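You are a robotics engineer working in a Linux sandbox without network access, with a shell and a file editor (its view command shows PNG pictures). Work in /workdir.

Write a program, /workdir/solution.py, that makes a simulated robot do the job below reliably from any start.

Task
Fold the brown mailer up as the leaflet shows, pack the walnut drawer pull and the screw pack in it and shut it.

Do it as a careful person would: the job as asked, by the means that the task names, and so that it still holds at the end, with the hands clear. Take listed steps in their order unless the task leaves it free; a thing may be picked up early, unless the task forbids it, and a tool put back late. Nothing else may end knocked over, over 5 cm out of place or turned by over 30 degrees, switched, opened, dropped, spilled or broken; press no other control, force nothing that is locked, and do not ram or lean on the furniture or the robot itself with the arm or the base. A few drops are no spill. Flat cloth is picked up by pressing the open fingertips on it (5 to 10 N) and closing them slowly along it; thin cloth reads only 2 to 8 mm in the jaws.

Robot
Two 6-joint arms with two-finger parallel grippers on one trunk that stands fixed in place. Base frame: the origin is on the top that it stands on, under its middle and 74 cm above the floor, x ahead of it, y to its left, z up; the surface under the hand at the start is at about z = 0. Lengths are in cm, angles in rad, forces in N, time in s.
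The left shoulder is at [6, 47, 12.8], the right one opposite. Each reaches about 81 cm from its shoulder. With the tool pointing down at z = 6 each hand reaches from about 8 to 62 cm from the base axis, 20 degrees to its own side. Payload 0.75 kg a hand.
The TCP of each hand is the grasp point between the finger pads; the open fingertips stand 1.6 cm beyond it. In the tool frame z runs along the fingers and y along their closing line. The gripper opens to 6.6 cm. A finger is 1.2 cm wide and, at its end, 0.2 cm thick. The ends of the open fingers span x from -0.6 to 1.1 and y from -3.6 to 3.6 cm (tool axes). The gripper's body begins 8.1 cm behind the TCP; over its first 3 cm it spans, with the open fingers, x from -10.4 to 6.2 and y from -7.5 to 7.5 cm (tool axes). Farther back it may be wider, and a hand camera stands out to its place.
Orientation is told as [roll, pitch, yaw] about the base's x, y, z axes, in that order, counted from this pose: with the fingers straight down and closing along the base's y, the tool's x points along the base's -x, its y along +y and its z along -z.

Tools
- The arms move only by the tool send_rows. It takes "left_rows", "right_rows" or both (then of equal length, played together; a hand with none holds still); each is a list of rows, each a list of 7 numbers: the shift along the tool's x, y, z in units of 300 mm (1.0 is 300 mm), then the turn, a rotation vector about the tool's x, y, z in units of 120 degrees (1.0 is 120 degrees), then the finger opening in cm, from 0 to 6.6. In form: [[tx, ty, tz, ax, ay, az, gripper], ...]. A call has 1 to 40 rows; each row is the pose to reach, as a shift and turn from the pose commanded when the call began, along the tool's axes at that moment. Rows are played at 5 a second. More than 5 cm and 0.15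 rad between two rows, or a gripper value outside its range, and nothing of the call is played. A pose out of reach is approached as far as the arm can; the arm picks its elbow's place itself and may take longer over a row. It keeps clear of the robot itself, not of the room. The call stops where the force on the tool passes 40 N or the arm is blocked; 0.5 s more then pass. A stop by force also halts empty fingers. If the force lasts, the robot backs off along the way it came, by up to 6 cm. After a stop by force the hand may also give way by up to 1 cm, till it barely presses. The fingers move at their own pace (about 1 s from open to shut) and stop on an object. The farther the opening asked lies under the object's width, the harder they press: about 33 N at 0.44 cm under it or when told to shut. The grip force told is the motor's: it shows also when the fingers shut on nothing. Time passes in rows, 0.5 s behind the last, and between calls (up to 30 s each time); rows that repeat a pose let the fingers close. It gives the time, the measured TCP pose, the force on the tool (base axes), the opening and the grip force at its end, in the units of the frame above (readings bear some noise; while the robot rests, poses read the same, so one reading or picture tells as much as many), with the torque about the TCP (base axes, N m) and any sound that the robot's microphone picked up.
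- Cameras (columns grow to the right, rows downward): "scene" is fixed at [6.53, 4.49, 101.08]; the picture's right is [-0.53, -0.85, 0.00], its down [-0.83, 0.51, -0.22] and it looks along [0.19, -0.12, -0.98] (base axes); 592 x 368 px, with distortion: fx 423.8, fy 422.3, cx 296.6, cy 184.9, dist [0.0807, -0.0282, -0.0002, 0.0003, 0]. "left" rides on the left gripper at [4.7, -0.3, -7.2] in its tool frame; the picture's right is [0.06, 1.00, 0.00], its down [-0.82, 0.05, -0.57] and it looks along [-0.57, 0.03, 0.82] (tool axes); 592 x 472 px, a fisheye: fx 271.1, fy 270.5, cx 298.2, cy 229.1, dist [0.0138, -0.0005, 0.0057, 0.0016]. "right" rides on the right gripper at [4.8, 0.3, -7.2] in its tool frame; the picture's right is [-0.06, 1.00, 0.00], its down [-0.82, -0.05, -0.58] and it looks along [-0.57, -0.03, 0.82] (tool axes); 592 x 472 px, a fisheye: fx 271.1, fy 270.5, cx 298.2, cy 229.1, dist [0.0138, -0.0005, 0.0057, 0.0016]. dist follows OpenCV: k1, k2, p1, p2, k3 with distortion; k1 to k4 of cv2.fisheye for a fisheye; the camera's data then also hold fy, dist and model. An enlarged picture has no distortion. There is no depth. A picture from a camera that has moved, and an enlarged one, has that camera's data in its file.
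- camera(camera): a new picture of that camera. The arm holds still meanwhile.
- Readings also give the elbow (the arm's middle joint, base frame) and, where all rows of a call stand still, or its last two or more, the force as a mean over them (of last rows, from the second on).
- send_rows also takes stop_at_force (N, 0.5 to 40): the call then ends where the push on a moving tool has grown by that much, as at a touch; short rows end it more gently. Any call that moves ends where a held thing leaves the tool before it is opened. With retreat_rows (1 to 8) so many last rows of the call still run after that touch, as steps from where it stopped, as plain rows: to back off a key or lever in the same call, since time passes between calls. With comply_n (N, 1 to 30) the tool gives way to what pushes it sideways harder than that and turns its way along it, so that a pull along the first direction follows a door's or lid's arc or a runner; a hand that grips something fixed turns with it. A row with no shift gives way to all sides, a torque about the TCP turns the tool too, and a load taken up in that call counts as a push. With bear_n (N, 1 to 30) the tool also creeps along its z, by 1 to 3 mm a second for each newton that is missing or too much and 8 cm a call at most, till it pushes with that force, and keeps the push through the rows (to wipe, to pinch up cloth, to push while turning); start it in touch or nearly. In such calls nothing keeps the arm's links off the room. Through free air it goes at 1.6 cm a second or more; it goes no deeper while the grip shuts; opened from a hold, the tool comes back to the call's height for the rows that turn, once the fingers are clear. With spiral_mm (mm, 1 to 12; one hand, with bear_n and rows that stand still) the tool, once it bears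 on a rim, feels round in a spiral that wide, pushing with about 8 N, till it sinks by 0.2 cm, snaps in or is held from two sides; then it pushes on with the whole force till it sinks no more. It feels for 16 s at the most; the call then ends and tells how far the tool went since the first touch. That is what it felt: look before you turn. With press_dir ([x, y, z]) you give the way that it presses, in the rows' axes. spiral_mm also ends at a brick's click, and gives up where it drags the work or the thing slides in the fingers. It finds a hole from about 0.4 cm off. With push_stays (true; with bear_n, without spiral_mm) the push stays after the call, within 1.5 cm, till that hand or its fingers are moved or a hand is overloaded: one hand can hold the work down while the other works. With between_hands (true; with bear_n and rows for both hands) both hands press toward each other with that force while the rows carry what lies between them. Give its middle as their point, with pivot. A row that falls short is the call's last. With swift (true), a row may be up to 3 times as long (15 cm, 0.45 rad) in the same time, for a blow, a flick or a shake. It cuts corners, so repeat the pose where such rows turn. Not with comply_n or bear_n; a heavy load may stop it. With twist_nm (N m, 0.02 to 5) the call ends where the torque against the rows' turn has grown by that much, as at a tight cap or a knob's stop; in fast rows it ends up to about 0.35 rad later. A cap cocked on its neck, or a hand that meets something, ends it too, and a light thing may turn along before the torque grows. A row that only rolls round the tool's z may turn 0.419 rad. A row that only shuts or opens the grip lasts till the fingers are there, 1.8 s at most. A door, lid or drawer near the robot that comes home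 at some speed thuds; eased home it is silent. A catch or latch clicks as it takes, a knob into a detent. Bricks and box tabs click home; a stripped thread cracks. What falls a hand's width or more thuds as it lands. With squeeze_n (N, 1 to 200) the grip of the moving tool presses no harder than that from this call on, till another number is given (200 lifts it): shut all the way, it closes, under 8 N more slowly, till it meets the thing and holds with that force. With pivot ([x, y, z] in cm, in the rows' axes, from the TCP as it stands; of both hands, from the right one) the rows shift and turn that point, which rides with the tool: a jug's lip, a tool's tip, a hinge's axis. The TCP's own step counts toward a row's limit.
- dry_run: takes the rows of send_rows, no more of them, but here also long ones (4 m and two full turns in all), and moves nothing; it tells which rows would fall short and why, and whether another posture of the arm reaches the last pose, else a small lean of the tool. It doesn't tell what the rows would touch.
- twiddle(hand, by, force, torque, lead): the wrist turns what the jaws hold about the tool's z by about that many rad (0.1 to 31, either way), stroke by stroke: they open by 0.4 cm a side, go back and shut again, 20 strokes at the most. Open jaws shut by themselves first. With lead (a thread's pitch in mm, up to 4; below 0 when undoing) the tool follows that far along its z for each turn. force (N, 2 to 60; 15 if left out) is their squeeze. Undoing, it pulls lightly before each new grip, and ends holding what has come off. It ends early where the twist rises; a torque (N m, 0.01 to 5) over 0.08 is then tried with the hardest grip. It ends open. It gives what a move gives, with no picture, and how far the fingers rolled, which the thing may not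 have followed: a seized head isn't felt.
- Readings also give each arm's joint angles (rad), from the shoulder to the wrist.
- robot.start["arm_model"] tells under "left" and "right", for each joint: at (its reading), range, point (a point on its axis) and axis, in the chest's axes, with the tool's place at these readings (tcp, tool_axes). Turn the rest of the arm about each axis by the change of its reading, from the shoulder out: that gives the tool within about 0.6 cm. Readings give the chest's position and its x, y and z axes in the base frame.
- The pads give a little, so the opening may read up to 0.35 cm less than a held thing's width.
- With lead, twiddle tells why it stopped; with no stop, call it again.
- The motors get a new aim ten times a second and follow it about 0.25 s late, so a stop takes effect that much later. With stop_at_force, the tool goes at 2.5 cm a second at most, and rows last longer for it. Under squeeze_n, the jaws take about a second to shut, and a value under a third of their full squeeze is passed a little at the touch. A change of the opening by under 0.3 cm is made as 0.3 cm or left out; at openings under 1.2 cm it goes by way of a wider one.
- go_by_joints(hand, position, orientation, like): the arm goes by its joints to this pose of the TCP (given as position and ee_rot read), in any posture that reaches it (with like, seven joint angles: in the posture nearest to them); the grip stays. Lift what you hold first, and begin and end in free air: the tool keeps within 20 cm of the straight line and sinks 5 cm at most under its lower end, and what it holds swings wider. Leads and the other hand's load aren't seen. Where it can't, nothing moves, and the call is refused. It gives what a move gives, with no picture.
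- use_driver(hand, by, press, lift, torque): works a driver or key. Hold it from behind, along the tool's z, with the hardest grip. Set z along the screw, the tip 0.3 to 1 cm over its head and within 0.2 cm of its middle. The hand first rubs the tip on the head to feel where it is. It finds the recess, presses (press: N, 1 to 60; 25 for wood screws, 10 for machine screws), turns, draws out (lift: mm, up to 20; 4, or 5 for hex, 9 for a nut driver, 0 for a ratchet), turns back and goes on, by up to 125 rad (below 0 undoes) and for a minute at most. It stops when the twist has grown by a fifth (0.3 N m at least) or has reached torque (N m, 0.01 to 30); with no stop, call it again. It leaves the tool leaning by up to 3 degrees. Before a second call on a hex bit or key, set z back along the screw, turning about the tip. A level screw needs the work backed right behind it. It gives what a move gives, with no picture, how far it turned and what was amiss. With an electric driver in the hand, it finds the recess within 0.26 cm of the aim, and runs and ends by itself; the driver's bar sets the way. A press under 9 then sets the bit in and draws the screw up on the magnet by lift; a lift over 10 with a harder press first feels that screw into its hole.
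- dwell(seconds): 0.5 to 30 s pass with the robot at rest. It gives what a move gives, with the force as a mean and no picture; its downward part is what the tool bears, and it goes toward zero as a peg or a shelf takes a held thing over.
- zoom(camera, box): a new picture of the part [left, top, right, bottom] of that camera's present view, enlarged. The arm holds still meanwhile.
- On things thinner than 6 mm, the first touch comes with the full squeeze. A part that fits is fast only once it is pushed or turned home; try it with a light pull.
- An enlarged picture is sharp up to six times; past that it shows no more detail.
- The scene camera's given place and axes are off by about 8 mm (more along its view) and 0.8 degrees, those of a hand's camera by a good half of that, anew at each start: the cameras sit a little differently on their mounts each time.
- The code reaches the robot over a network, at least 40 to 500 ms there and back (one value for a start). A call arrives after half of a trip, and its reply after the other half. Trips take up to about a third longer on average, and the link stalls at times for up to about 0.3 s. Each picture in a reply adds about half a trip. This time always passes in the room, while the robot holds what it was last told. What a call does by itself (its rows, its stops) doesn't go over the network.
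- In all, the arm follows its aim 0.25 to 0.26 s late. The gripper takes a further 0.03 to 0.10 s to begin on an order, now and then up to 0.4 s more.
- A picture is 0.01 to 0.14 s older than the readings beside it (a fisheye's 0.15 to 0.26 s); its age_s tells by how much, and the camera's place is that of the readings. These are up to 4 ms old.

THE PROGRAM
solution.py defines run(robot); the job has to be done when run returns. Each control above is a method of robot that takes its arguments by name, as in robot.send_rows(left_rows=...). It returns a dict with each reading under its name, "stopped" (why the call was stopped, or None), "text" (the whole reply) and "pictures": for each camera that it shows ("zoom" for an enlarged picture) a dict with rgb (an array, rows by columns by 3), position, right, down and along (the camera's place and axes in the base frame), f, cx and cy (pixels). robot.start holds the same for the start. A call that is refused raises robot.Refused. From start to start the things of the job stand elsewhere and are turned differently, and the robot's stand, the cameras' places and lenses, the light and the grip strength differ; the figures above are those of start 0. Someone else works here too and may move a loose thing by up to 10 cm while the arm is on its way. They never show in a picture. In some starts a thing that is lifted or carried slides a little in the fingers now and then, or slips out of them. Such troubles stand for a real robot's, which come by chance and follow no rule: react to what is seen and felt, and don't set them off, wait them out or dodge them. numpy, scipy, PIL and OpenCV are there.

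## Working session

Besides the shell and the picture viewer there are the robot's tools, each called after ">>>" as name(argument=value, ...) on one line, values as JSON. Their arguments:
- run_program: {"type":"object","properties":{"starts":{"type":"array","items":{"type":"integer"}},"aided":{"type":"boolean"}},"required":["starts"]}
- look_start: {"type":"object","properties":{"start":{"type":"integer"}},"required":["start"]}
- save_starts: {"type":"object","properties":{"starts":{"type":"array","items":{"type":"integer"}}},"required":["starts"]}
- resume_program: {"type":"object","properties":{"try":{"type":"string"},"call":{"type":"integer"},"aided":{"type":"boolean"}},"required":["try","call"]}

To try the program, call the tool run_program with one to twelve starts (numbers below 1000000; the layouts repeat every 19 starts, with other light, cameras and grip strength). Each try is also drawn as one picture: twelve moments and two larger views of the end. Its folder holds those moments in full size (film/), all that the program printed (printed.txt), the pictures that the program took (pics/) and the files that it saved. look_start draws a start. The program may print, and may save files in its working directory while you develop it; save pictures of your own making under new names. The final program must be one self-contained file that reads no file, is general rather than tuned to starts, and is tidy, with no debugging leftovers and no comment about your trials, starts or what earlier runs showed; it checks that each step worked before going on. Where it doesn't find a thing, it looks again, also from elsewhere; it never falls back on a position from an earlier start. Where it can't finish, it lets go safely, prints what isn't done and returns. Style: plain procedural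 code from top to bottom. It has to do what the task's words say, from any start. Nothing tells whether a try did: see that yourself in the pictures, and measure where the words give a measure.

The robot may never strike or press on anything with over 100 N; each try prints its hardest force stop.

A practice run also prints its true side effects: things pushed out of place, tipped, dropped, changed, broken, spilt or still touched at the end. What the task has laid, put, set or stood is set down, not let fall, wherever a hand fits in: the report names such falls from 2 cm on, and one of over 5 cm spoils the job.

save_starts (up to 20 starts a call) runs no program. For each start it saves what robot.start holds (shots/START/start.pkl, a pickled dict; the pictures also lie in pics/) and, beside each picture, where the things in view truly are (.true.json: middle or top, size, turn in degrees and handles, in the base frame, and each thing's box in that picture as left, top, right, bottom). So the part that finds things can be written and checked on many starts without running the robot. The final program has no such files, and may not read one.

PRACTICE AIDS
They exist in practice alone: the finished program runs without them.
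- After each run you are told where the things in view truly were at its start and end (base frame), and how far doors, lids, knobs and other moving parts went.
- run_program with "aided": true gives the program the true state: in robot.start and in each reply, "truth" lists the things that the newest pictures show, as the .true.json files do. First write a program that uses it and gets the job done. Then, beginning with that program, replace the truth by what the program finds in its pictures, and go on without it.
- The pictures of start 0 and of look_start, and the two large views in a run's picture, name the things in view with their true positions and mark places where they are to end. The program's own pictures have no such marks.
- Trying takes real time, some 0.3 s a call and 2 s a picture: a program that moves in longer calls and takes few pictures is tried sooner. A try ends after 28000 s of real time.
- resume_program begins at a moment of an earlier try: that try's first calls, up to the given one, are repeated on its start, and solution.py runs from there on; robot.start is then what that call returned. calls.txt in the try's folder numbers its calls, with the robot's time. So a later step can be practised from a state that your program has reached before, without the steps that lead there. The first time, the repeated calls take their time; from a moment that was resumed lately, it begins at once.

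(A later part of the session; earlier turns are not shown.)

View /workdir/tmp/a.png

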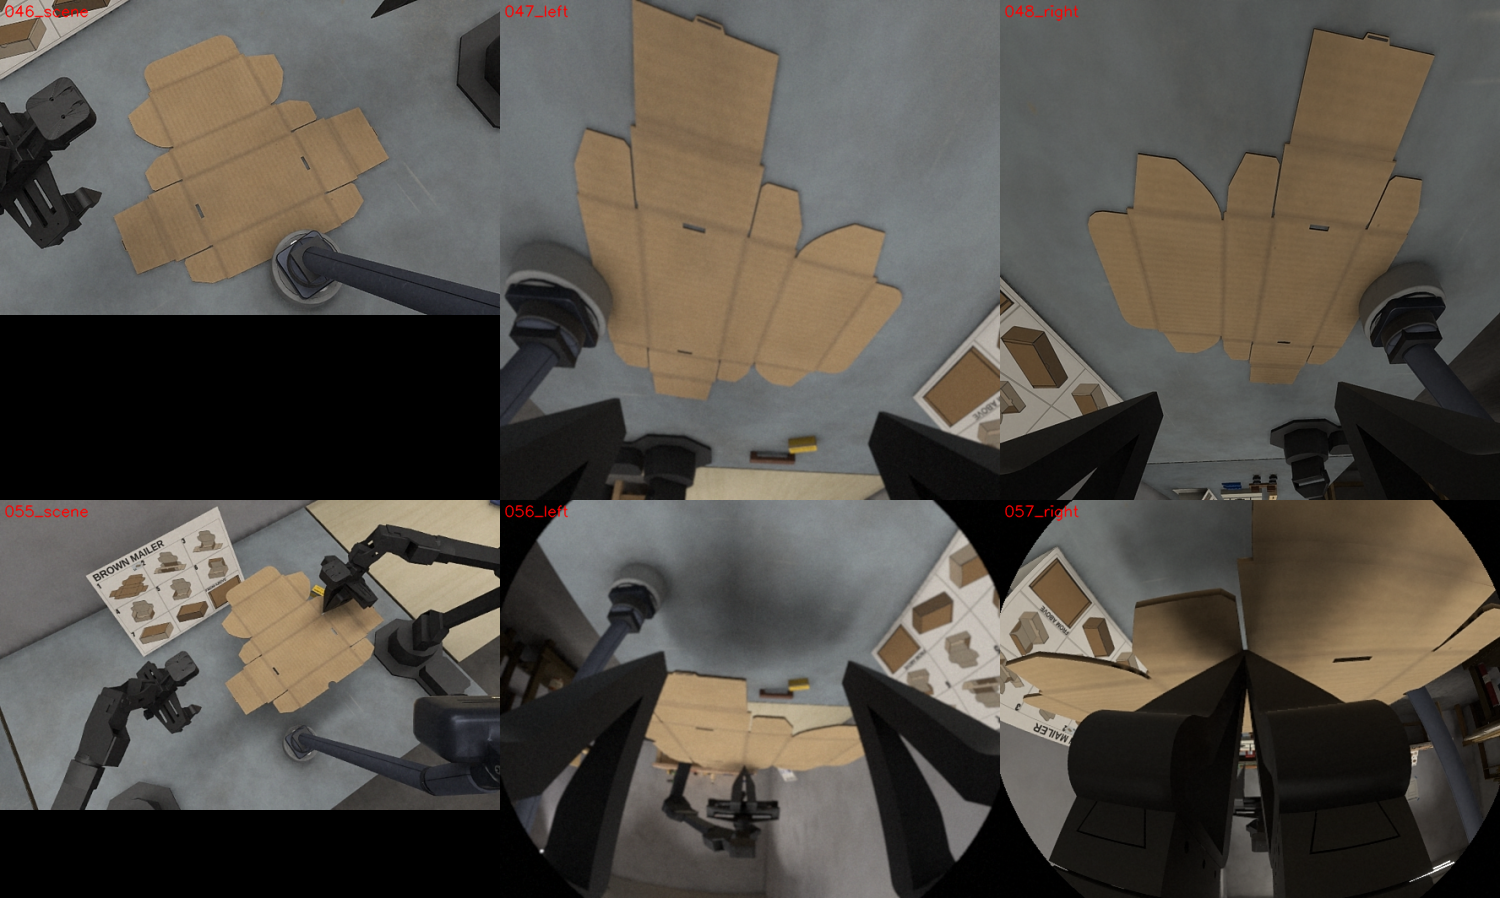

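```bash
cd /workdir && ls . src dev tmp && wc -l src/*.py && cat src/a_base.py src/b_model.py
```

```text
.:
__pycache__
bak
dev
mk
pics
runs
see
shots
solution.py
src
st
start0
tmp

dev:
__pycache__
e.py
e_back.py
e_ear.py
e_front.py
full.py
harness.py
lib.py
mock.py
mot.py
off.py
opt.py
vis0.py

src:
a_base.py
b_model.py
c_see.py
d_fold.py
e_pack.py
f_run.py

tmp:
a.png
an1.py
an2.py
an3.py
an4.py
an5.py
an6.py
an7.py
b.png
c.png
g.py
g2.py
m.py
m2.py
mont.py
o.py
q.py
rect.py
t.py
tr.py
  296 src/a_base.py
  149 src/b_model.py
  305 src/c_see.py
  423 src/d_fold.py
  163 src/e_pack.py
   58 src/f_run.py
 1394 total
"""Fold the brown mailer, pack the drawer pull and the screw pack in it, and shut it.

Lengths are in cm. The mailer's frame has its origin on the table under the middle of its
floor: u runs along its length to the right, v from the front wall to the lid, w upward.
"""
import re

import cv2
import numpy as np
from scipy.optimize import least_squares
from scipy.spatial.distance import cdist
from scipy.spatial.transform import Rotation

HANDS = ("left", "right")
SIDE = {"left": -1, "right": 1}
OTHER = {"left": "right", "right": "left"}
POLE_RADIUS = 4.0   # the room that the camera pole on the base axis needs
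FREE_AHEAD = 42.0   # the table is used up to this x; the leaflet stands beyond it
TRIES = 4

JOB = {}    # the robot, its last reading and what is known of the room
ARM = {}    # for each hand: where it is meant to be, what it was told, its calibration
BOX = {}    # the mailer's place and the angle of each crease


class Trouble(Exception):
    """Something keeps the job from going on."""


# ---------------------------------------------------------------- geometry

def unit(v):
    v = np.asarray(v, float)
    return v / np.linalg.norm(v, axis=-1, keepdims=True)


def rot_x(a):
    c, s = np.cos(a), np.sin(a)
    return np.array([[1, 0, 0], [0, c, -s], [0, s, c]])


def rot_y(a):
    c, s = np.cos(a), np.sin(a)
    return np.array([[c, 0, s], [0, 1, 0], [-s, 0, c]])


def rot_z(a):
    c, s = np.cos(a), np.sin(a)
    return np.array([[c, -s, 0], [s, c, 0], [0, 0, 1]])


def turn(vector):
    return cv2.Rodrigues(np.array(vector, float))[0]


def turn_vector(matrix):
    return Rotation.from_matrix(matrix).as_rotvec()


def climb(score, start, steps, halvings):
    """Change one number at a time for as long as the score grows, with ever smaller steps."""
    x, best = np.array(start, float), score(start)
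    for size in 0.5 ** np.arange(halvings + 1):
        before = None
        while best != before:
            before = best
            for step in size * np.r_[np.diag(steps), -np.diag(steps)]:
                while (value := score(x + step)) > best:
                    x, best = x + step, value
    return best, x


def wrap(angle):
    return (angle + np.pi) % (2 * np.pi) - np.pi


# ---------------------------------------------------------------- the arms

SHOULDER = {"left": np.array([6.0, 47.0, 12.8]), "right": np.array([6.0, -47.0, 12.8])}
JOINT_SIGN = {"left": np.array([-1, 1, 1, -1, 1, -1]), "right": np.ones(6)}
JOINT_LOW = np.array([-2.9, -1.7, 0.32, -2.9, -1.75, -2.9])
JOINT_HIGH = np.array([2.9, 1.15, 3.0, 2.9, 2.1, 2.9])
UPPER_ARM, FOREARM, HAND_LENGTH, ELBOW_KINK = 30.585, 30.0, 19.97, 0.196
FLANGE_TO_TOOL = np.array([[0, 0, 1], [0, 1, 0], [-1, 0, 0.0]])
TOOL_DOWN = np.diag([-1.0, 1.0, -1.0])
TIP = np.array([0.25, 0.0, 1.6])                       # between the fingertips, tool axes
OPEN = 6.6
STRAIGHT = 0.22                                        # a wrist that is bent less than this
SAG = np.array([0, 2.55, 2.05, 12, 6, 20]) * 1e-3      # rad that a joint gives for each N m
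DRAG = np.array([2.3, 2.3, 2.3, 1.0, 2.0, 3.5]) * 1e-3  # rad that an unloaded joint trails
STIFFNESS = np.array([45, 265, 235, 80, 120, 30])       # N m for each rad


def links(hand, q):
    """The TCP's pose, and a point and the axis of each joint."""
    waist = rot_z(q[0])
    upper = waist @ rot_y(q[1] + ELBOW_KINK - np.pi / 2)
    fore = upper @ rot_y(q[2] - ELBOW_KINK) @ rot_x(q[3])
    flange = fore @ rot_y(q[4]) @ rot_x(q[5])
    elbow = SHOULDER[hand] + upper[:, 0] * UPPER_ARM
    wrist = elbow + fore[:, 0] * FOREARM
    points = np.array([SHOULDER[hand], SHOULDER[hand], elbow, wrist, wrist, wrist])
    axes = np.array([[0, 0, 1], waist[:, 1], waist[:, 1], fore[:, 0], fore[:, 1], flange[:, 0]])
    return wrist + flange[:, 0] * HAND_LENGTH, flange @ FLANGE_TO_TOOL, points, axes


def tip_pose(hand, q):
    tcp, R = links(hand, q)[:2]
    return tcp + R @ TIP, R


def joints_for(hand, tip, R, near=None, wrist=1):
    """The joint angles that bring the fingertips to a pose, the wrist bent down (1), up (-1) or as in `near`."""
    w = tip - R @ TIP - R[:, 2] * HAND_LENGTH - SHOULDER[hand]
    waist = np.arctan2(w[1], w[0])
    bend = np.arccos(np.clip((w @ w - UPPER_ARM ** 2 - FOREARM ** 2) / (2 * UPPER_ARM * FOREARM), -1, 1))
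    rise = np.arctan2(w[2], np.hypot(w[0], w[1]))
    rise += np.arctan2(FOREARM * np.sin(bend), UPPER_ARM + FOREARM * np.cos(bend))
    M = (rot_z(waist) @ rot_y(bend - rise)).T @ R @ FLANGE_TO_TOOL.T
    a, b, c = np.arctan2(M[1, 0], -M[2, 0]), np.arccos(np.clip(M[0, 0], -1, 1)), np.arctan2(M[0, 1], M[0, 2])
    arm = [waist, np.pi / 2 - ELBOW_KINK - rise, bend + ELBOW_KINK]
    both = np.array([arm + [a, b, c], arm + [wrap(a + np.pi), -b, wrap(c + np.pi)]])
    return both[int(wrist < 0) if near is None else np.argmin(np.abs(both - near).sum(1))]


def weight_torques(hand, q):
    _, R, points, axes = links(hand, q)
    masses = ((0.8, (points[1] + points[2]) / 2, 2), (0.9, (points[2] + points[3]) / 2, 3),
              (0.85, points[3] + R @ [-1.0, 0, 10], 6))
    torques = np.zeros(6)
    for mass, middle, n in masses:
        lever = middle - points[:n]
        torques[:n] += 0.0981 * mass * (lever[:, 0] * axes[:n, 1] - lever[:, 1] * axes[:n, 0])
    return torques


def lead_for(hand, q, push):
    """How far the motors must be told beyond q for the fingertips to push with that force."""
    tcp, R, points, axes = links(hand, q)
    return np.cross(axes, tcp + R @ TIP - points) @ push / 100 / STIFFNESS


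def command_for(hand, q, way, lead=0.0):
    """What the motors must be told for the joints to come to rest at q, moving in the sense `way`."""
    give = SAG * weight_torques(hand, q) - lead
    return q - ARM[hand]["offset"] - give + way * (DRAG + 0.62 * np.abs(give))


def read_joints(hand):
    reading = JOB["reading"]
    near = np.array(reading[hand + "_joint angles"])[[0, 1, 3, 4, 5, 6]] * JOINT_SIGN[hand]
    if abs(near[4]) < 0.3:
        return near
    R = Rotation.from_euler("xyz", reading[hand + "_ee_rot"]).as_matrix() @ TOOL_DOWN
    return joints_for(hand, reading[hand + "_position"] + R @ TIP, R, near)


def where(hand):
    """The fingertips' true pose."""
    return tip_pose(hand, read_joints(hand) + ARM[hand]["offset"])


def opening(hand):
    return JOB["reading"][hand + "_gripper_width"]


def take_reading(reply):
    JOB["reading"] = reply
    JOB["heard"] += reply["text"].count("click")


def adopt_pose(hand):
    """Carry on from where the arm is, after a call that ended elsewhere than planned."""
    arm = ARM[hand]
    arm["q"] = read_joints(hand) + arm["offset"]
    arm.update(told=links(hand, command_for(hand, arm["q"], np.zeros(6)))[:2], push=np.zeros(3))


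def jump(hand, q):
    """Go by the joints through free air. This also makes the commanded pose exactly known."""
    arm = ARM[hand]
    way = np.clip((q - arm["q"]) / 0.01, -1, 1)
    command = command_for(hand, q, way)
    tcp, R = links(hand, command)[:2]
    reply = JOB["robot"].go_by_joints(
        hand=hand, position=tcp.tolist(), like=np.insert(command * JOINT_SIGN[hand], 2, 0).tolist(),
        orientation=Rotation.from_matrix(R @ TOOL_DOWN).as_euler("xyz").tolist())
    take_reading(reply)
    arm.update(q=q, way=way, told=(tcp, R))
    if reply["stopped"]:
        adopt_pose(hand)


def row_for(hand, origin, q, grip, push):
    arm, (tcp0, R0) = ARM[hand], origin
    lead = lead_for(hand, q, push)
    change = q + lead - arm["q"] - lead_for(hand, arm["q"], arm["push"])
    way = np.clip(arm["way"] + change / 0.002, -1, 1)
    tcp, R = links(hand, command_for(hand, q, way, lead))[:2]
    arm.update(q=q, way=way, grip=grip, push=push, told=(tcp, R))
    return np.r_[R0.T @ (tcp - tcp0) / 30, turn_vector(R0.T @ R) / np.radians(120), round(grip, 3)].tolist()


def play(tracks, **options):
    """Send equally long lists of (joints, opening, push), one entry a row. False if they were cut short.

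    With the wrist straight the force reading means nothing, so such stretches are crossed by the joints.
    Card that gives way between the fingers counts as a lost hold, which matters only when carrying.
    """
    stops = 0
    while any(tracks.values()):
        count = 40
        for hand, track in tracks.items():
            straight = [abs(q[4]) < STRAIGHT for q, _, _ in track[:-1]] + [False]
            beyond = straight.index(False)
            if beyond or track[0][0][4] * ARM[hand]["q"][4] < 0:
                jump(hand, track[beyond][0])
                track[:beyond] = [track[beyond]] * beyond
            count = min(count, (straight + [True]).index(True, beyond))
        origins = {hand: ARM[hand]["told"] for hand in tracks}
        rows = {hand + "_rows": [row_for(hand, origins[hand], *entry) for entry in track[:count]] for hand, track in tracks.items()}
        reply = JOB["robot"].send_rows(**rows, **options)
        take_reading(reply)
        if reply["stopped"] or "out of reach" in reply["text"]:
            length = len(next(iter(tracks.values())))
            tracks = {h: [(ARM[h]["q"], ARM[h]["grip"], ARM[h]["push"])] * length for h in HANDS} | tracks
            for hand in HANDS:
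                adopt_pose(hand)
            stops += 1
            if any(arm["busy"] in GOODS for arm in ARM.values()) or "left the tool" not in reply["text"] or stops > 8:
                return False
            count = int((re.findall(r"row (\d+)", reply["text"]) + [count])[0]) - 1
        tracks = {hand: track[count:] for hand, track in tracks.items()}
    return True


def to(hand, tip=None, R=None, grip=None, finger=0, speed=8.0, wrist=0, wait=0, push=(0, 0, 0)):
    """A way point for `move`. A pose or grip left out stays; speed is in cm/s, wait in rows, push in N.

    With finger = 1 or -1, `tip` is the place for the fingertip on that side of the tool's y.
    With wrist = 1 or -1 the arm goes by its joints to that posture, else the hand goes straight.
    """
    return {hand: dict(tip=tip, R=R, grip=grip, finger=finger, speed=speed, wrist=wrist, wait=wait,
                       push=np.array(push, float))}


def leg(hand, states, goal):
    """The joints on the way to one way point, the share of the time at which each is passed,
    the opening at the end, and the rows that it needs."""
    q0, grip0, push0 = states[hand]
    p0, R0 = tip_pose(hand, q0)
    grip = grip0 if goal["grip"] is None else float(np.clip(goal["grip"], 0, OPEN))
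    R1 = R0 if goal["R"] is None else goal["R"]
    p1 = p0 if goal["tip"] is None else goal["tip"] - goal["finger"] * grip / 2 * R1[:, 1]
    if goal["wrist"]:
        qs = free_path(hand, states, joints_for(hand, p1, R1, wrist=goal["wrist"]), max(grip, grip0))
    else:
        spin, qs = turn_vector(R1 @ R0.T), [q0]
        for t in np.linspace(0, 1, 13)[1:]:
            qs.append(joints_for(hand, p0 + t * (p1 - p0), turn(t * spin) @ R0, qs[-1]))
        qs = np.array(qs)
    steps = np.abs(np.diff(qs, axis=0)).max(1)
    if steps.max() > 1.5 or (qs < np.minimum(JOINT_LOW, q0) - 0.1).any() or (qs > np.maximum(JOINT_HIGH, q0) + 0.1).any():
        raise Trouble(f"the {hand} arm cannot follow its path")
    poses = [tip_pose(hand, q) for q in qs]
    rows = np.cumsum([0] + [max(5 * np.linalg.norm(b[0] - a[0]) / goal["speed"], np.linalg.norm(b[1] - a[1]) / 0.165,
                                step / 0.2, 1e-6) for a, b, step in zip(poses, poses[1:], steps)])
    needed = max(rows[-1] + np.linalg.norm(goal["push"] - push0) / 8, abs(grip - grip0) / 1.3, 1)
    return qs, rows / rows[-1], grip, int(np.ceil(needed - 0.02))


def move(*points, **options):
    """Pass through way points; two joined with | are reached together."""
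    tracks = {h: [(ARM[h]["q"], ARM[h]["grip"], ARM[h]["push"])] for h in HANDS}
    for point in points:
        legs = {h: leg(h, {k: track[-1] for k, track in tracks.items()}, goal) for h, goal in point.items()}
        n = max(rows for *_, rows in legs.values())
        shares = np.minimum(np.arange(1, n + max(goal["wait"] for goal in point.values()) + 1) / n, 1)
        for h in HANDS:
            state = _, grip0, push0 = tracks[h][-1]
            for t in shares:
                if h in point:
                    qs, times, grip, _ = legs[h]
                    q = np.array([np.interp(t, times, joint) for joint in qs.T])
                    state = q, (1 - t) * grip0 + t * grip, (1 - t) * push0 + t * point[h]["push"]
                tracks[h].append(state)
    return play({h: tracks[h][1:] for h in HANDS if any(h in point for point in points)}, **options)


def pointing(along, camera_side=None, closing=None):
    """Tool axes with the fingers along a direction and the camera, or the closing line, toward another."""
    z = unit(along)
    y = unit(np.cross(z, camera_side) if closing is None else closing - z * np.dot(closing, z))
    return np.column_stack([np.cross(y, z), y, z])


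# ---------------------------------------------------------------- the mailer's panels

UP = np.array([0.0, 0.0, 1.0])
CARD = 0.3
PLACE = ("x", "y", "yaw")
WORK_PLACE = (18.0, 0.0, -np.pi / 2)

# name: (the panel that it hangs on, the way out from its crease, the crease's distance, its outline when flat)
PANELS = {
    "floor": (None, (0, 0), 0, [(-9.32, -5.15), (9.32, -5.15), (9.32, 5.15), (-9.32, 5.15)]),
    "front wall": ("floor", (0, -1), 5.15, [(-9, -5.15), (-9, -10.42), (-1.1, -10.42), (-0.78, -9.64), (0, -9.32),
                                            (0.78, -9.64), (1.1, -10.42), (9, -10.42), (9, -5.15)]),
    "back wall": ("floor", (0, 1), 5.15, [(9, 5.15), (9, 10.45), (-9, 10.45), (-9, 5.15)]),
    "lid": ("back wall", (0, 1), 10.45, [(8.22, 10.45), (8.22, 20.41), (-8.22, 20.41), (-8.22, 10.45)]),
    "tuck flap": ("lid", (0, 1), 20.41, [(7.7, 20.41), (7.7, 23), (7.44, 24.06), (6.66, 24.84), (5.6, 25.1),
                                         (-5.6, 25.1), (-6.66, 24.84), (-7.44, 24.06), (-7.7, 23), (-7.7, 20.41)])}
for side, s in SIDE.items():
    for name, parent, crease, outline in (
            ("front ear", "front wall", 9.0, [(9, -10.22), (11.2, -10.07), (13.66, -8.63), (13.66, -5.88), (13.28, -5.49), (9, -5.49)]),
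            ("back ear", "back wall", 9.0, [(9, 5.49), (13.28, 5.49), (13.66, 5.88), (13.66, 8.63), (11.2, 10.07), (9, 10.22)]),
            ("lid wing", "lid", 8.22, [(8.22, 10.75), (9.65, 11.23), (10.6, 12.03), (12.55, 14.95), (12.55, 18.2), (8.22, 19.78)]),
            ("outer wall", "floor", 9.32, [(9.32, -5.28), (14.63, -5.28), (14.63, 5.28), (9.32, 5.28)]),
            ("wall top", side + " outer wall", 14.63, [(14.63, -4.88), (15.31, -4.84), (15.31, 4.84), (14.63, 4.88)]),
            ("inner wall", side + " wall top", 15.31, [(15.31, -4.84), (20.3, -4.54), (20.3, -1.03), (20.6, -0.75), (20.6, 0.75),
                                                       (20.3, 1.03), (20.3, 4.54), (15.31, 4.84)])):
        PANELS[f"{side} {name}"] = (parent, (s, 0), crease, [(s * u, v) for u, v in outline[::s]])


def rim_of(outline):
    sides = zip(outline, outline[1:] + outline[:1])
    return np.concatenate([np.linspace(a, b, int(np.hypot(*np.subtract(a, b)) / 0.5) + 1, endpoint=False) for a, b in sides])


RIMS = [rim_of(outline) for *_, outline in PANELS.values()]
OWNER = np.repeat(np.arange(len(RIMS)), [len(rim) for rim in RIMS])                 # the panel of each rim point
NEXT = np.concatenate([np.roll(np.flatnonzero(OWNER == k), -1) for k in range(len(RIMS))])
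PANEL_MAP = np.full((600, 600), -1, np.int16)                                       # the blank, in mm about its middle
for number, rim in enumerate(RIMS):
    cv2.fillPoly(PANEL_MAP, [np.round(10 * rim + 300).astype(np.int32)], number)


def panel_at(flat_points):
    cells = np.clip(np.round(10 * flat_points + 300), 0, 599).astype(int)
    return PANEL_MAP[cells[:, 1], cells[:, 0]]


FLAT_RIM = np.concatenate(RIMS)
BEYOND = panel_at((FLAT_RIM + FLAT_RIM[NEXT]) / 2 + unit(FLAT_RIM[NEXT] - FLAT_RIM)[:, ::-1] * [0.12, -0.12])


def box_place():
    return np.array([BOX[key] for key in PLACE])


def placed(place):
    return BOX | dict(zip(PLACE, place))


def way(u, v, w):
    """A direction of the mailer's frame in the base frame."""
    return rot_z(BOX["yaw"]) @ np.array([u, v, w], float)


def at(u, v, w):
    """A point of the mailer's frame in the base frame."""
    return np.array([BOX["x"], BOX["y"], 0]) + way(u, v, w)


def panel_frame(name, state):
    """The turn and shift that take points (u, v, height over the card's middle) of a flat panel to their place."""
    parent, (a, b), crease, _ = PANELS[name]
    if parent is None:
        return rot_z(state["yaw"]), np.array([state["x"], state["y"], CARD / 2])
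    R, shift = panel_frame(parent, state)
    fold, hinge = turn(np.radians(state[name]) * np.array([b, -a, 0])), crease * np.array([a, b, 0])
    return R @ fold, shift + R @ (hinge - fold @ hinge)


def on(name, along, out, inside=0.0, angle=None):
    """The place on a panel that lies so far along and out from its crease, if the crease had that angle."""
    _, (a, b), crease, _ = PANELS[name]
    R, shift = panel_frame(name, BOX if angle is None else BOX | {name: angle})
    return shift + R @ [a * (crease + out) + abs(b) * along, b * (crease + out) + abs(a) * along, inside]


def reaching(hand, rise, swing=0.0, roll=0.0):
    """Tool axes for a hand that comes from its own side, `rise` degrees from above and `swing` degrees
    from the front. Without roll one finger is over the other and the camera is toward the lid."""
    s, rise, swing = SIDE[hand], np.radians(rise), np.radians(swing)
    along = way(-s * np.cos(rise) * np.cos(swing), np.cos(rise) * np.sin(swing), -np.sin(rise))
    return pointing(along, way(s * np.sin(swing), np.cos(swing), 0)) @ rot_z(s * np.radians(roll))


def finger_toward(R, direction):
    return np.sign(R[:, 1] @ direction)


def tilted(R, angle):
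    """Tool axes leaned toward the mailer's front by that many degrees."""
    return turn(np.radians(angle) * way(1, 0, 0)) @ R


def card_points(state):
    """The rim points of all panels."""
    frames = [panel_frame(name, state) for name in PANELS]
    return np.concatenate([rim @ R[:, :2].T + shift for rim, (R, shift) in zip(RIMS, frames)])


# ---------------------------------------------------------------- ways through free air

def hand_balls(hand, q, grip):
    """Middles and radii of balls that cover a hand."""
    balls = [(4.7, 0, -8, 2.2), (-8.5, 0, -11.8, 3.5), (-4.5, 0, -11.8, 3.3), (0, 0, -14, 3.6), (0, 0, -20, 4)]
    for f in (-1, 1):
        balls += [(0.25, f * grip / 2, 1, 0.7), (0, f * (grip / 2 + 0.7), -1.5, 1.5), (0, f * (grip / 2 + 1), -4.5, 2.6),
                  (0, f * 6, -8.6, 2.3), (0, f * 2.5, -8.6, 2.6)]
    balls, (tcp, R) = np.array(balls), links(hand, q)[:2]
    return tcp + balls[:, :3] @ R.T, balls[:, 3]


def free_path(hand, states, goal, grip):
    """Joints from here to a goal. The arm draws back as far as it must to keep clear of everything."""
    start, card = states[hand][0], card_points(BOX)[::3]
    others, other_radii = hand_balls(OTHER[hand], *states[OTHER[hand]][:2])

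    def room(q):
        middles, radii = hand_balls(hand, q, grip)
        x, y, z = middles.T
        gaps = [z, cdist(middles, card).min(1), (cdist(middles, others) - other_radii).min(1) - 1,
                np.hypot(x, y) - POLE_RADIUS, FREE_AHEAD + 0.5 * z - x]
        return np.minimum(np.min(gaps - radii, axis=1), 4.0)

    best = None
    for share, back in [(0, 0)] + [(share, back) for share in (0.12, 0.25, 0.4, 0.6, 0.8, 1) for back in (0, 1)]:
        a, b = start.copy(), goal.copy()
        for q in (a, b):
            q[:3] += share * ([SIDE[hand] * 0.8 if back else q[0], -0.9, 1.9] - q[:3])
        qs = np.concatenate([np.linspace(start, a, 6)[:-1], np.linspace(a, b, 17), np.linspace(b, goal, 6)[1:]])
        gaps = np.array([room(q) for q in qs])
        gone = np.r_[0, np.cumsum(np.abs(np.diff(qs, axis=0)) @ [4, 4, 3, 1.5, 2, 0.7])][:, None]
        wanted = np.minimum(np.minimum(gaps[0] + gone, gaps[-1] + gone[-1] - gone), 4.0)
        cost = np.max(wanted - gaps) + 1.5 * share
        if best is None or cost < best[0]:
            best = cost, qs
        if best[0] < 1.5 * share + 0.2:
            break
    return best[1]
```

```bash
cd /workdir && cat src/c_see.py
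```

```text
# ---------------------------------------------------------------- cameras

def project(camera, points):
    q = (points - camera["position"]) @ camera["axes"].T
    model, k = camera.get("model"), camera.get("dist")
    if model == "fisheye":
        r = np.hypot(q[..., 0], q[..., 1]) + 1e-9
        t = np.arctan2(r, q[..., 2])
        scale = t * (1 + k[0] * t ** 2 + k[1] * t ** 4 + k[2] * t ** 6 + k[3] * t ** 8) / r
    else:
        scale = 1 / np.maximum(q[..., 2], 1e-3)
        if model == "radial":
            r2 = np.minimum((q[..., 0] ** 2 + q[..., 1] ** 2) * scale ** 2, 1.5)
            scale = scale * (1 + k[0] * r2 + k[1] * r2 ** 2 + k[4] * r2 ** 3)
    return np.clip(np.stack([camera["cx"] + camera["f"] * scale * q[..., 0],
                             camera["cy"] + camera.get("fy", camera["f"]) * scale * q[..., 1]], -1), -9999, 9999)


def rays(camera, pixels):
    xy = (np.asarray(pixels, float) - [camera["cx"], camera["cy"]]) / [camera["f"], camera.get("fy", camera["f"])]
    model, k = camera.get("model"), camera.get("dist")
    t = d = np.linalg.norm(xy, axis=-1, keepdims=True) + 1e-9
    for _ in range(8):
        if model == "fisheye":
            t = d / (1 + k[0] * t ** 2 + k[1] * t ** 4 + k[2] * t ** 6 + k[3] * t ** 8)
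        elif model == "radial":
            t = d / (1 + k[0] * t ** 2 + k[1] * t ** 4 + k[4] * t ** 6)
    if model != "fisheye":
        t = np.arctan(t)
    return np.concatenate([xy / d * np.sin(t), np.cos(t)], -1) @ camera["axes"]


def sample(image, pixels):
    cells = pixels.astype(np.float32).reshape(-1, pixels.shape[-2], 2)
    return cv2.remap(image, cells, None, cv2.INTER_LINEAR, borderValue=0).reshape(pixels.shape[:-1])


def shifted(camera, change):
    """The camera moved by change[:3] and turned by change[3:], in base axes."""
    return dict(camera, position=camera["position"] + change[:3], axes=camera["axes"] @ turn(change[3:]).T)


def corrected(camera, errors):
    """A camera's true place, given the six errors of its mount and, on a hand, the six of the arm's joints."""
    place, axes = camera["given"]
    tcp, R = np.zeros(3), np.eye(3)
    if camera["name"] in HANDS:
        tcp, R = links(camera["name"], camera["joints"] + errors[6:])[:2]
    return dict(camera, position=tcp + R @ (place + errors[:3]), axes=axes @ turn(errors[3:6]).T @ R.T)


def develop(name, picture):
    """Add a picture's true camera place, and its colours as measured against the bare table."""
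    place, axes = np.array(picture["position"], float), np.array([picture["right"], picture["down"], picture["along"]])
    camera = dict(picture, name=name, given=(place, axes))
    if name in HANDS:
        tcp, R = links(name, read_joints(name))[:2]
        camera.update(joints=read_joints(name), given=(R.T @ (place - tcp), axes @ R))
    camera = corrected(camera, JOB["errors"][name])
    rgb = cv2.GaussianBlur(picture["rgb"].astype(np.float32), (0, 0), 0.7)
    table = project(camera, np.array([(x, y, 0) for x in range(-4, 44) for y in range(-44, 45)]))
    colours = np.column_stack([sample(channel, table) for channel in cv2.split(rgb)])
    grey = colours[(colours.min(1) > 45) & (colours[:, 0] < 1.3 * colours[:, 2])]
    if len(grey) > 50:
        JOB["table"][name] = np.median(grey[grey[:, 1] >= np.median(grey[:, 1])], axis=0)
    red, green, blue = cv2.split(rgb / JOB["table"].get(name, np.float32(130)))
    light, warm = (red + green + blue) / 3, np.log((red + 0.04) / (blue + 0.04))
    card = ((warm > 0.27) & (light > 0.12)).astype(np.float32) - ((warm <= 0.27) & (light > 0.45))
    return dict(camera, light=light, warm=warm, tint=red - blue, card=card, hue=np.log((red + 0.04) / (green + 0.04)) - 0.42 * warm)


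def look(name):
    return develop(name, JOB["robot"].camera(camera=name)["pictures"][name])


def look_closely(name, points):
    """An enlarged picture that holds these points."""
    camera = dict(JOB["cameras"][name], joints=read_joints(name) if name in HANDS else None)
    pixels, size = project(corrected(camera, JOB["errors"][name]), points), camera["rgb"].shape[1::-1]
    margin = 0.12 * np.ptp(pixels, axis=0).max()
    low = np.clip(pixels.min(0) - margin, 0, np.subtract(size, 60))
    high = np.clip(pixels.max(0) + margin, low + 60, size)
    return develop(name, JOB["robot"].zoom(camera=name, box=[int(x) for x in (*low, *high)])["pictures"]["zoom"])


# ---------------------------------------------------------------- the mailer in pictures

def silhouette(camera, points):
    mask = np.zeros(camera["card"].shape, np.float32)
    corners = np.round(8 * project(camera, points)).astype(np.int32)
    for k in range(len(PANELS)):
        cv2.fillPoly(mask, [corners[OWNER == k]], 1, shift=3)
    return mask


def cover(cameras, state):
    """How much more card than table the pictures show where the mailer would be, in square cm."""
    points = card_points(state)
    return sum(np.vdot(silhouette(camera, points), camera["card"]) * pixel_size(camera) ** 2 for camera in cameras)


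def pixel_size(camera):
    return np.linalg.norm(camera["position"] - [*WORK_PLACE[:2], 0]) / camera["f"]


def expected_edges(camera, state):
    """The stretches of rim and crease that a camera should see: their numbers, pixels, the way across
    them, their length in pixels, and whether they stand against the background (which is then ahead)."""
    points = card_points(state)
    middles, shown = (points + points[NEXT]) / 2, np.ones(len(points), bool)
    for k, name in enumerate(PANELS):
        R, shift = panel_frame(name, state)
        eye, flat = (camera["position"] - shift) @ R, (middles - shift) @ R
        behind = np.flatnonzero(flat[:, 2] * np.sign(eye[2]) < -0.1)
        crossing = flat[behind] + (eye - flat[behind]) * flat[behind, 2:] / (flat[behind, 2:] - eye[2])
        shown[behind[panel_at(crossing[:, :2]) == k]] = False
    folded = np.array([abs(state.get(name, 0)) > 25 for name in PANELS])
    numbers = np.flatnonzero(shown & ((BEYOND < 0) | ((BEYOND < OWNER) & folded[OWNER])))
    first, last = project(camera, points[numbers]), project(camera, points[NEXT[numbers]])
    pixels, across = (first + last) / 2, unit((last - first)[:, ::-1] * [1, -1] + 1e-9)
    inner, outer = sample(silhouette(camera, points), np.array([pixels - 3 * across, pixels + 3 * across]))
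    across[inner < outer] *= -1
    return numbers, pixels, across, np.linalg.norm(last - first, axis=1), np.minimum(inner, outer) < 0.5


def contrast(camera, pixels, across, outer, steps):
    """The picture's values across each edge, and its contrast over four pixels at each of the steps."""
    lines = pixels[:, None] + steps[:, None] * across[:, None]
    values = np.where(outer[:, None], sample(camera["tint"], lines), sample(camera["light"], lines))
    card = sample(camera["card"], lines)
    drop = (values[:, :-8] - values[:, 8:]) / (np.maximum(values[:, :-8], values[:, 8:]).clip(0) + 0.06)
    known = np.minimum(np.abs(card[:, :-8]), np.abs(card[:, 8:])) > 0.5
    return values, known, np.where(outer[:, None], drop, 1.6 * np.abs(drop)) * known * (card[:, :-8] > 0)


def agreement(cameras, state):
    """How well the pictures bear out a state of the mailer, by its cover and its edges."""
    total = cover(cameras, state)
    for camera in cameras:
        _, pixels, across, lengths, outer = expected_edges(camera, state)
        _, known, strength = contrast(camera, pixels, across, outer, np.arange(-3, 3.1, 0.5))
        total += 2 * pixel_size(camera) * (lengths * known.any(1)) @ (np.clip(strength.max(1) / 0.4, 0, 1) - 0.5)
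    return total


def find_edges(camera, reach):
    """Where the mailer's edges show, within `reach` pixels of where they are expected, and how many should."""
    numbers, pixels, across, lengths, outer = expected_edges(camera, BOX)
    steps = np.arange(-reach - 2, reach + 2.1, 0.5)
    values, known, strength = contrast(camera, pixels, across, outer, steps)
    best = strength.argmax(1)
    peak = (values[:, 3:-5] - values[:, 5:-3]) ** 2 * (np.abs(np.arange(strength.shape[1]) - best[:, None]) <= 5)
    points, normals = card_points(BOX)[numbers], np.array([panel_frame(name, BOX)[0][:, 2] for name in PANELS])
    face = project(camera, points + CARD / 2 * normals[OWNER[numbers]]) - project(camera, points)
    offset = peak @ steps[4:-4] / (peak.sum(1) + 1e-9) - outer * np.abs(np.sum(face * across, 1))
    good = (strength.max(1) > 0.3) & (best > 0) & (best < strength.shape[1] - 1) & (lengths > 0.1 / pixel_size(camera))
    edges = numbers, pixels + offset[:, None] * across, across * np.where(outer, 1, 0.6)[:, None]
    return tuple(part[good] for part in edges), known[:, known.shape[1] // 2].sum()


def edge_misses(camera, edges, points):
    numbers, found, across = edges
    return np.sum((project(camera, (points[numbers] + points[NEXT[numbers]]) / 2) - found) * across, 1)


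def fit_box(cameras, names):
    """Fit the mailer's place and the angles of these creases to pictures. False if they don't bear it out."""
    BOX.update(placed(climb(lambda place: agreement(cameras, placed(place)), box_place(), [0.6, 0.6, 0.05], 1)[1]))
    for name in names * 2:
        states = [BOX | {name: BOX[name] + change} for change in range(-120, 121, 3) if -50 < BOX[name] + change < 120]
        states = [state for state in states if card_points(state)[:, 2].min() > -0.6] or [BOX]
        BOX.update(max(states, key=lambda state: agreement(cameras, state) - 0.02 * abs(state[name] - BOX[name])))
    keys = PLACE + names
    spread = np.r_[1, 1, 0.1, [10] * len(names)]
    play_of = np.array([[(0.15 if camera["name"] in HANDS else 0.04) / pixel_size(camera)] for camera in cameras])
    for reach in (8, 5, 4):
        start, found = np.array([BOX[key] for key in keys]), [find_edges(camera, reach) for camera in cameras]

        def misses(z):
            points = card_points(BOX | dict(zip(keys, start + spread * z[:len(keys)])))
            slips = play_of * z[len(keys):].reshape(-1, 2)
            return np.concatenate([2 * z] + [edge_misses(camera, edges, points) + edges[2] @ slip
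                                             for camera, (edges, _), slip in zip(cameras, found, slips)])

        z = least_squares(misses, np.zeros(len(keys) + 2 * len(cameras)), loss="cauchy", f_scale=reach / 3, max_nfev=15).x
        BOX.update(zip(keys, start + spread * z[:len(keys)]))
    return np.sum(np.abs(misses(z)[len(z):]) < 1.5) > max(60, 0.45 * sum(count for _, count in found))


def find_box(cameras, turns):
    """Search the table for the mailer, trying that many headings."""
    starts = [box_place() + [0, 0, 2 * np.pi * k / turns] for k in range(turns)]
    tries = [climb(lambda place: cover(cameras, placed(place)), start, [4, 4, 0.25], 4) for start in starts]
    x, y, yaw = max(tries, key=lambda result: result[0])[1]
    BOX.update(x=x, y=y, yaw=wrap(yaw))


def lookout(hand, swing=0.0, **how):
    """The way point from which a hand's camera overlooks the work place."""
    s, spin = SIDE[hand], rot_z(-SIDE[hand] * np.radians(swing))
    tip = [WORK_PLACE[0] + 3, 0, 0] + spin @ [0, -s * 19, 28]
    return to(hand, tip, spin @ pointing([0, s * 0.6, -1], [0, -s, 0]), OPEN, speed=20, wait=1, **how)


def idle_hands():
    return [hand for hand in HANDS if not ARM[hand]["busy"]]


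def withdraw(but=None, swing=0):
    """Send the idle hands to their lookouts."""
    for hand in idle_hands():
        point = lookout(hand, swing, wrist=1)
        if hand != but and np.linalg.norm(point[hand]["tip"] - where(hand)[0]) > 1:
            move(point)


def inspect(*names):
    """Look at the mailer, from elsewhere if need be, and note its place and the angles of these creases."""
    believed = dict(BOX)
    for attempt, swing in enumerate((0, 0, -25, 20)):
        withdraw(swing=swing)
        BOX.update(believed)
        if attempt:
            find_box([look(name) for name in ("scene", *idle_hands())], 12)
        if fit_box([look_closely(name, card_points(BOX)) for name in ("scene", *idle_hands())], names):
            return
    raise Trouble("the mailer is not to be made out")


# ---------------------------------------------------------------- calibration

def trace_blank(camera):
    """Follow the flat blank's edge in a picture whose camera is only roughly known. None if it doesn't fit."""
    points, change = card_points(BOX), np.zeros(6)
    for reach in (32, 24, 16, 10, 6, 4, 4):
        edges, _ = find_edges(shifted(camera, change), reach)
        if len(edges[0]) < 50:
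            return None
        firm = (1 + reach / 4) * np.repeat([0.3, 10], 3)
        change = least_squares(lambda c: np.r_[edge_misses(shifted(camera, c), edges, points), firm * c], change,
                               loss="soft_l1" if reach > 10 else "cauchy", f_scale=max(0.5, reach / 10), max_nfev=30).x
    close = np.abs(edge_misses(shifted(camera, change), edges, points)) < 1
    return tuple(part[close] for part in edges) if close.mean() > 0.7 else None


def view_weight(camera, edges):
    """Turns a view's misses into six numbers of unit spread, allowing for the play in the arm."""
    play_of = np.repeat([0.06, 0.002], 3) * (1 if camera["name"] in HANDS else 0.2)
    points = card_points(BOX)
    slopes = [edge_misses(shifted(camera, change), edges, points) - edge_misses(camera, edges, points) for change in np.diag(play_of)]
    _, strength, directions = np.linalg.svd(slopes, full_matrices=False)
    return directions / np.sqrt(strength ** 2 + 0.6 ** 2)[:, None]


def calibrate(surveys):
    """Solve for the errors of cameras and joints, and for the blank's place in each survey. False if they don't fit."""
    of_hand = [0.4, 0.4, 0.4, 0.01, 0.01, 0.01, 0.015, 0.01, 0.01, 0.04, 0.04, 0.05]
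    spread = np.r_[[1.0] * 3, [0.015] * 3, of_hand, of_hand, [5, 5, 0.2] * len(surveys)]

    def unpacked(z):
        x = z * spread
        places = [place + change for (place, _), change in zip(surveys, x[30:].reshape(-1, 3))]
        return {"scene": x[:6], "left": x[6:18], "right": x[18:30]}, places

    def misses(z):
        (errors, places), out = unpacked(z), [z]
        for place, (_, views) in zip(places, surveys):
            points = card_points(placed(place))
            out += [weight @ edge_misses(corrected(camera, errors[camera["name"]]), edges, points) for camera, edges, weight in views]
        return np.concatenate(out)

    z = least_squares(misses, np.zeros(len(spread)), loss="soft_l1", f_scale=2.0, max_nfev=25).x
    if np.mean(np.abs(misses(z)[len(z):])) > 2:
        return False
    JOB["errors"], places = unpacked(z)
    BOX.update(placed(places[-1]))
    for hand, arm in ARM.items():
        arm.update(q=arm["q"] + JOB["errors"][hand][6:] - arm["offset"], offset=JOB["errors"][hand][6:])
    return True


def survey():
    """Find the flat blank, then show it to every camera from several sides to calibrate them and the arms."""
    for swing in (0, -25, 20):
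        move(lookout("left", swing) | lookout("right", swing))
        overview = [look(name) for name in ("scene", *HANDS)]
        find_box(overview + overview[:1], 12)
        middle = np.clip(at(0, 5, 0), [19, -12, 0], [30, 12, 0])
        cameras = overview[1:] + [look_closely("scene", card_points(BOX))]
        for out, up, lean_in, lean_ahead, roll in ((15, 13, 0.1, 0.0, 0.0), (13, 10, 0.3, -0.4, 1.1), (9, 9, 0.65, 0.0, 0.2),
                                                   (13, 12, 0.3, 0.3, -1.1), (14, 8, 0.2, -0.35, -0.4)):
            point = {}
            for hand, s in SIDE.items():
                R = pointing([lean_ahead, s * lean_in, -1], [0, -s, 0]) @ rot_z(s * roll)
                point |= to(hand, middle + [0, -s * out, up], R, speed=18, wrist=1, wait=1)
            move(point)
            cameras += [look(hand) for hand in HANDS]
        views = [(camera, edges, view_weight(camera, edges)) for camera in cameras if (edges := trace_blank(camera))]
        surveys = JOB["surveys"] + [(box_place(), views)]
        if all(sum(camera["name"] == hand for camera, _, _ in views) >= 3 for hand in HANDS) and calibrate(surveys):
            JOB["surveys"] = surveys
            return
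    raise Trouble("the flat mailer is not to be made out")
```

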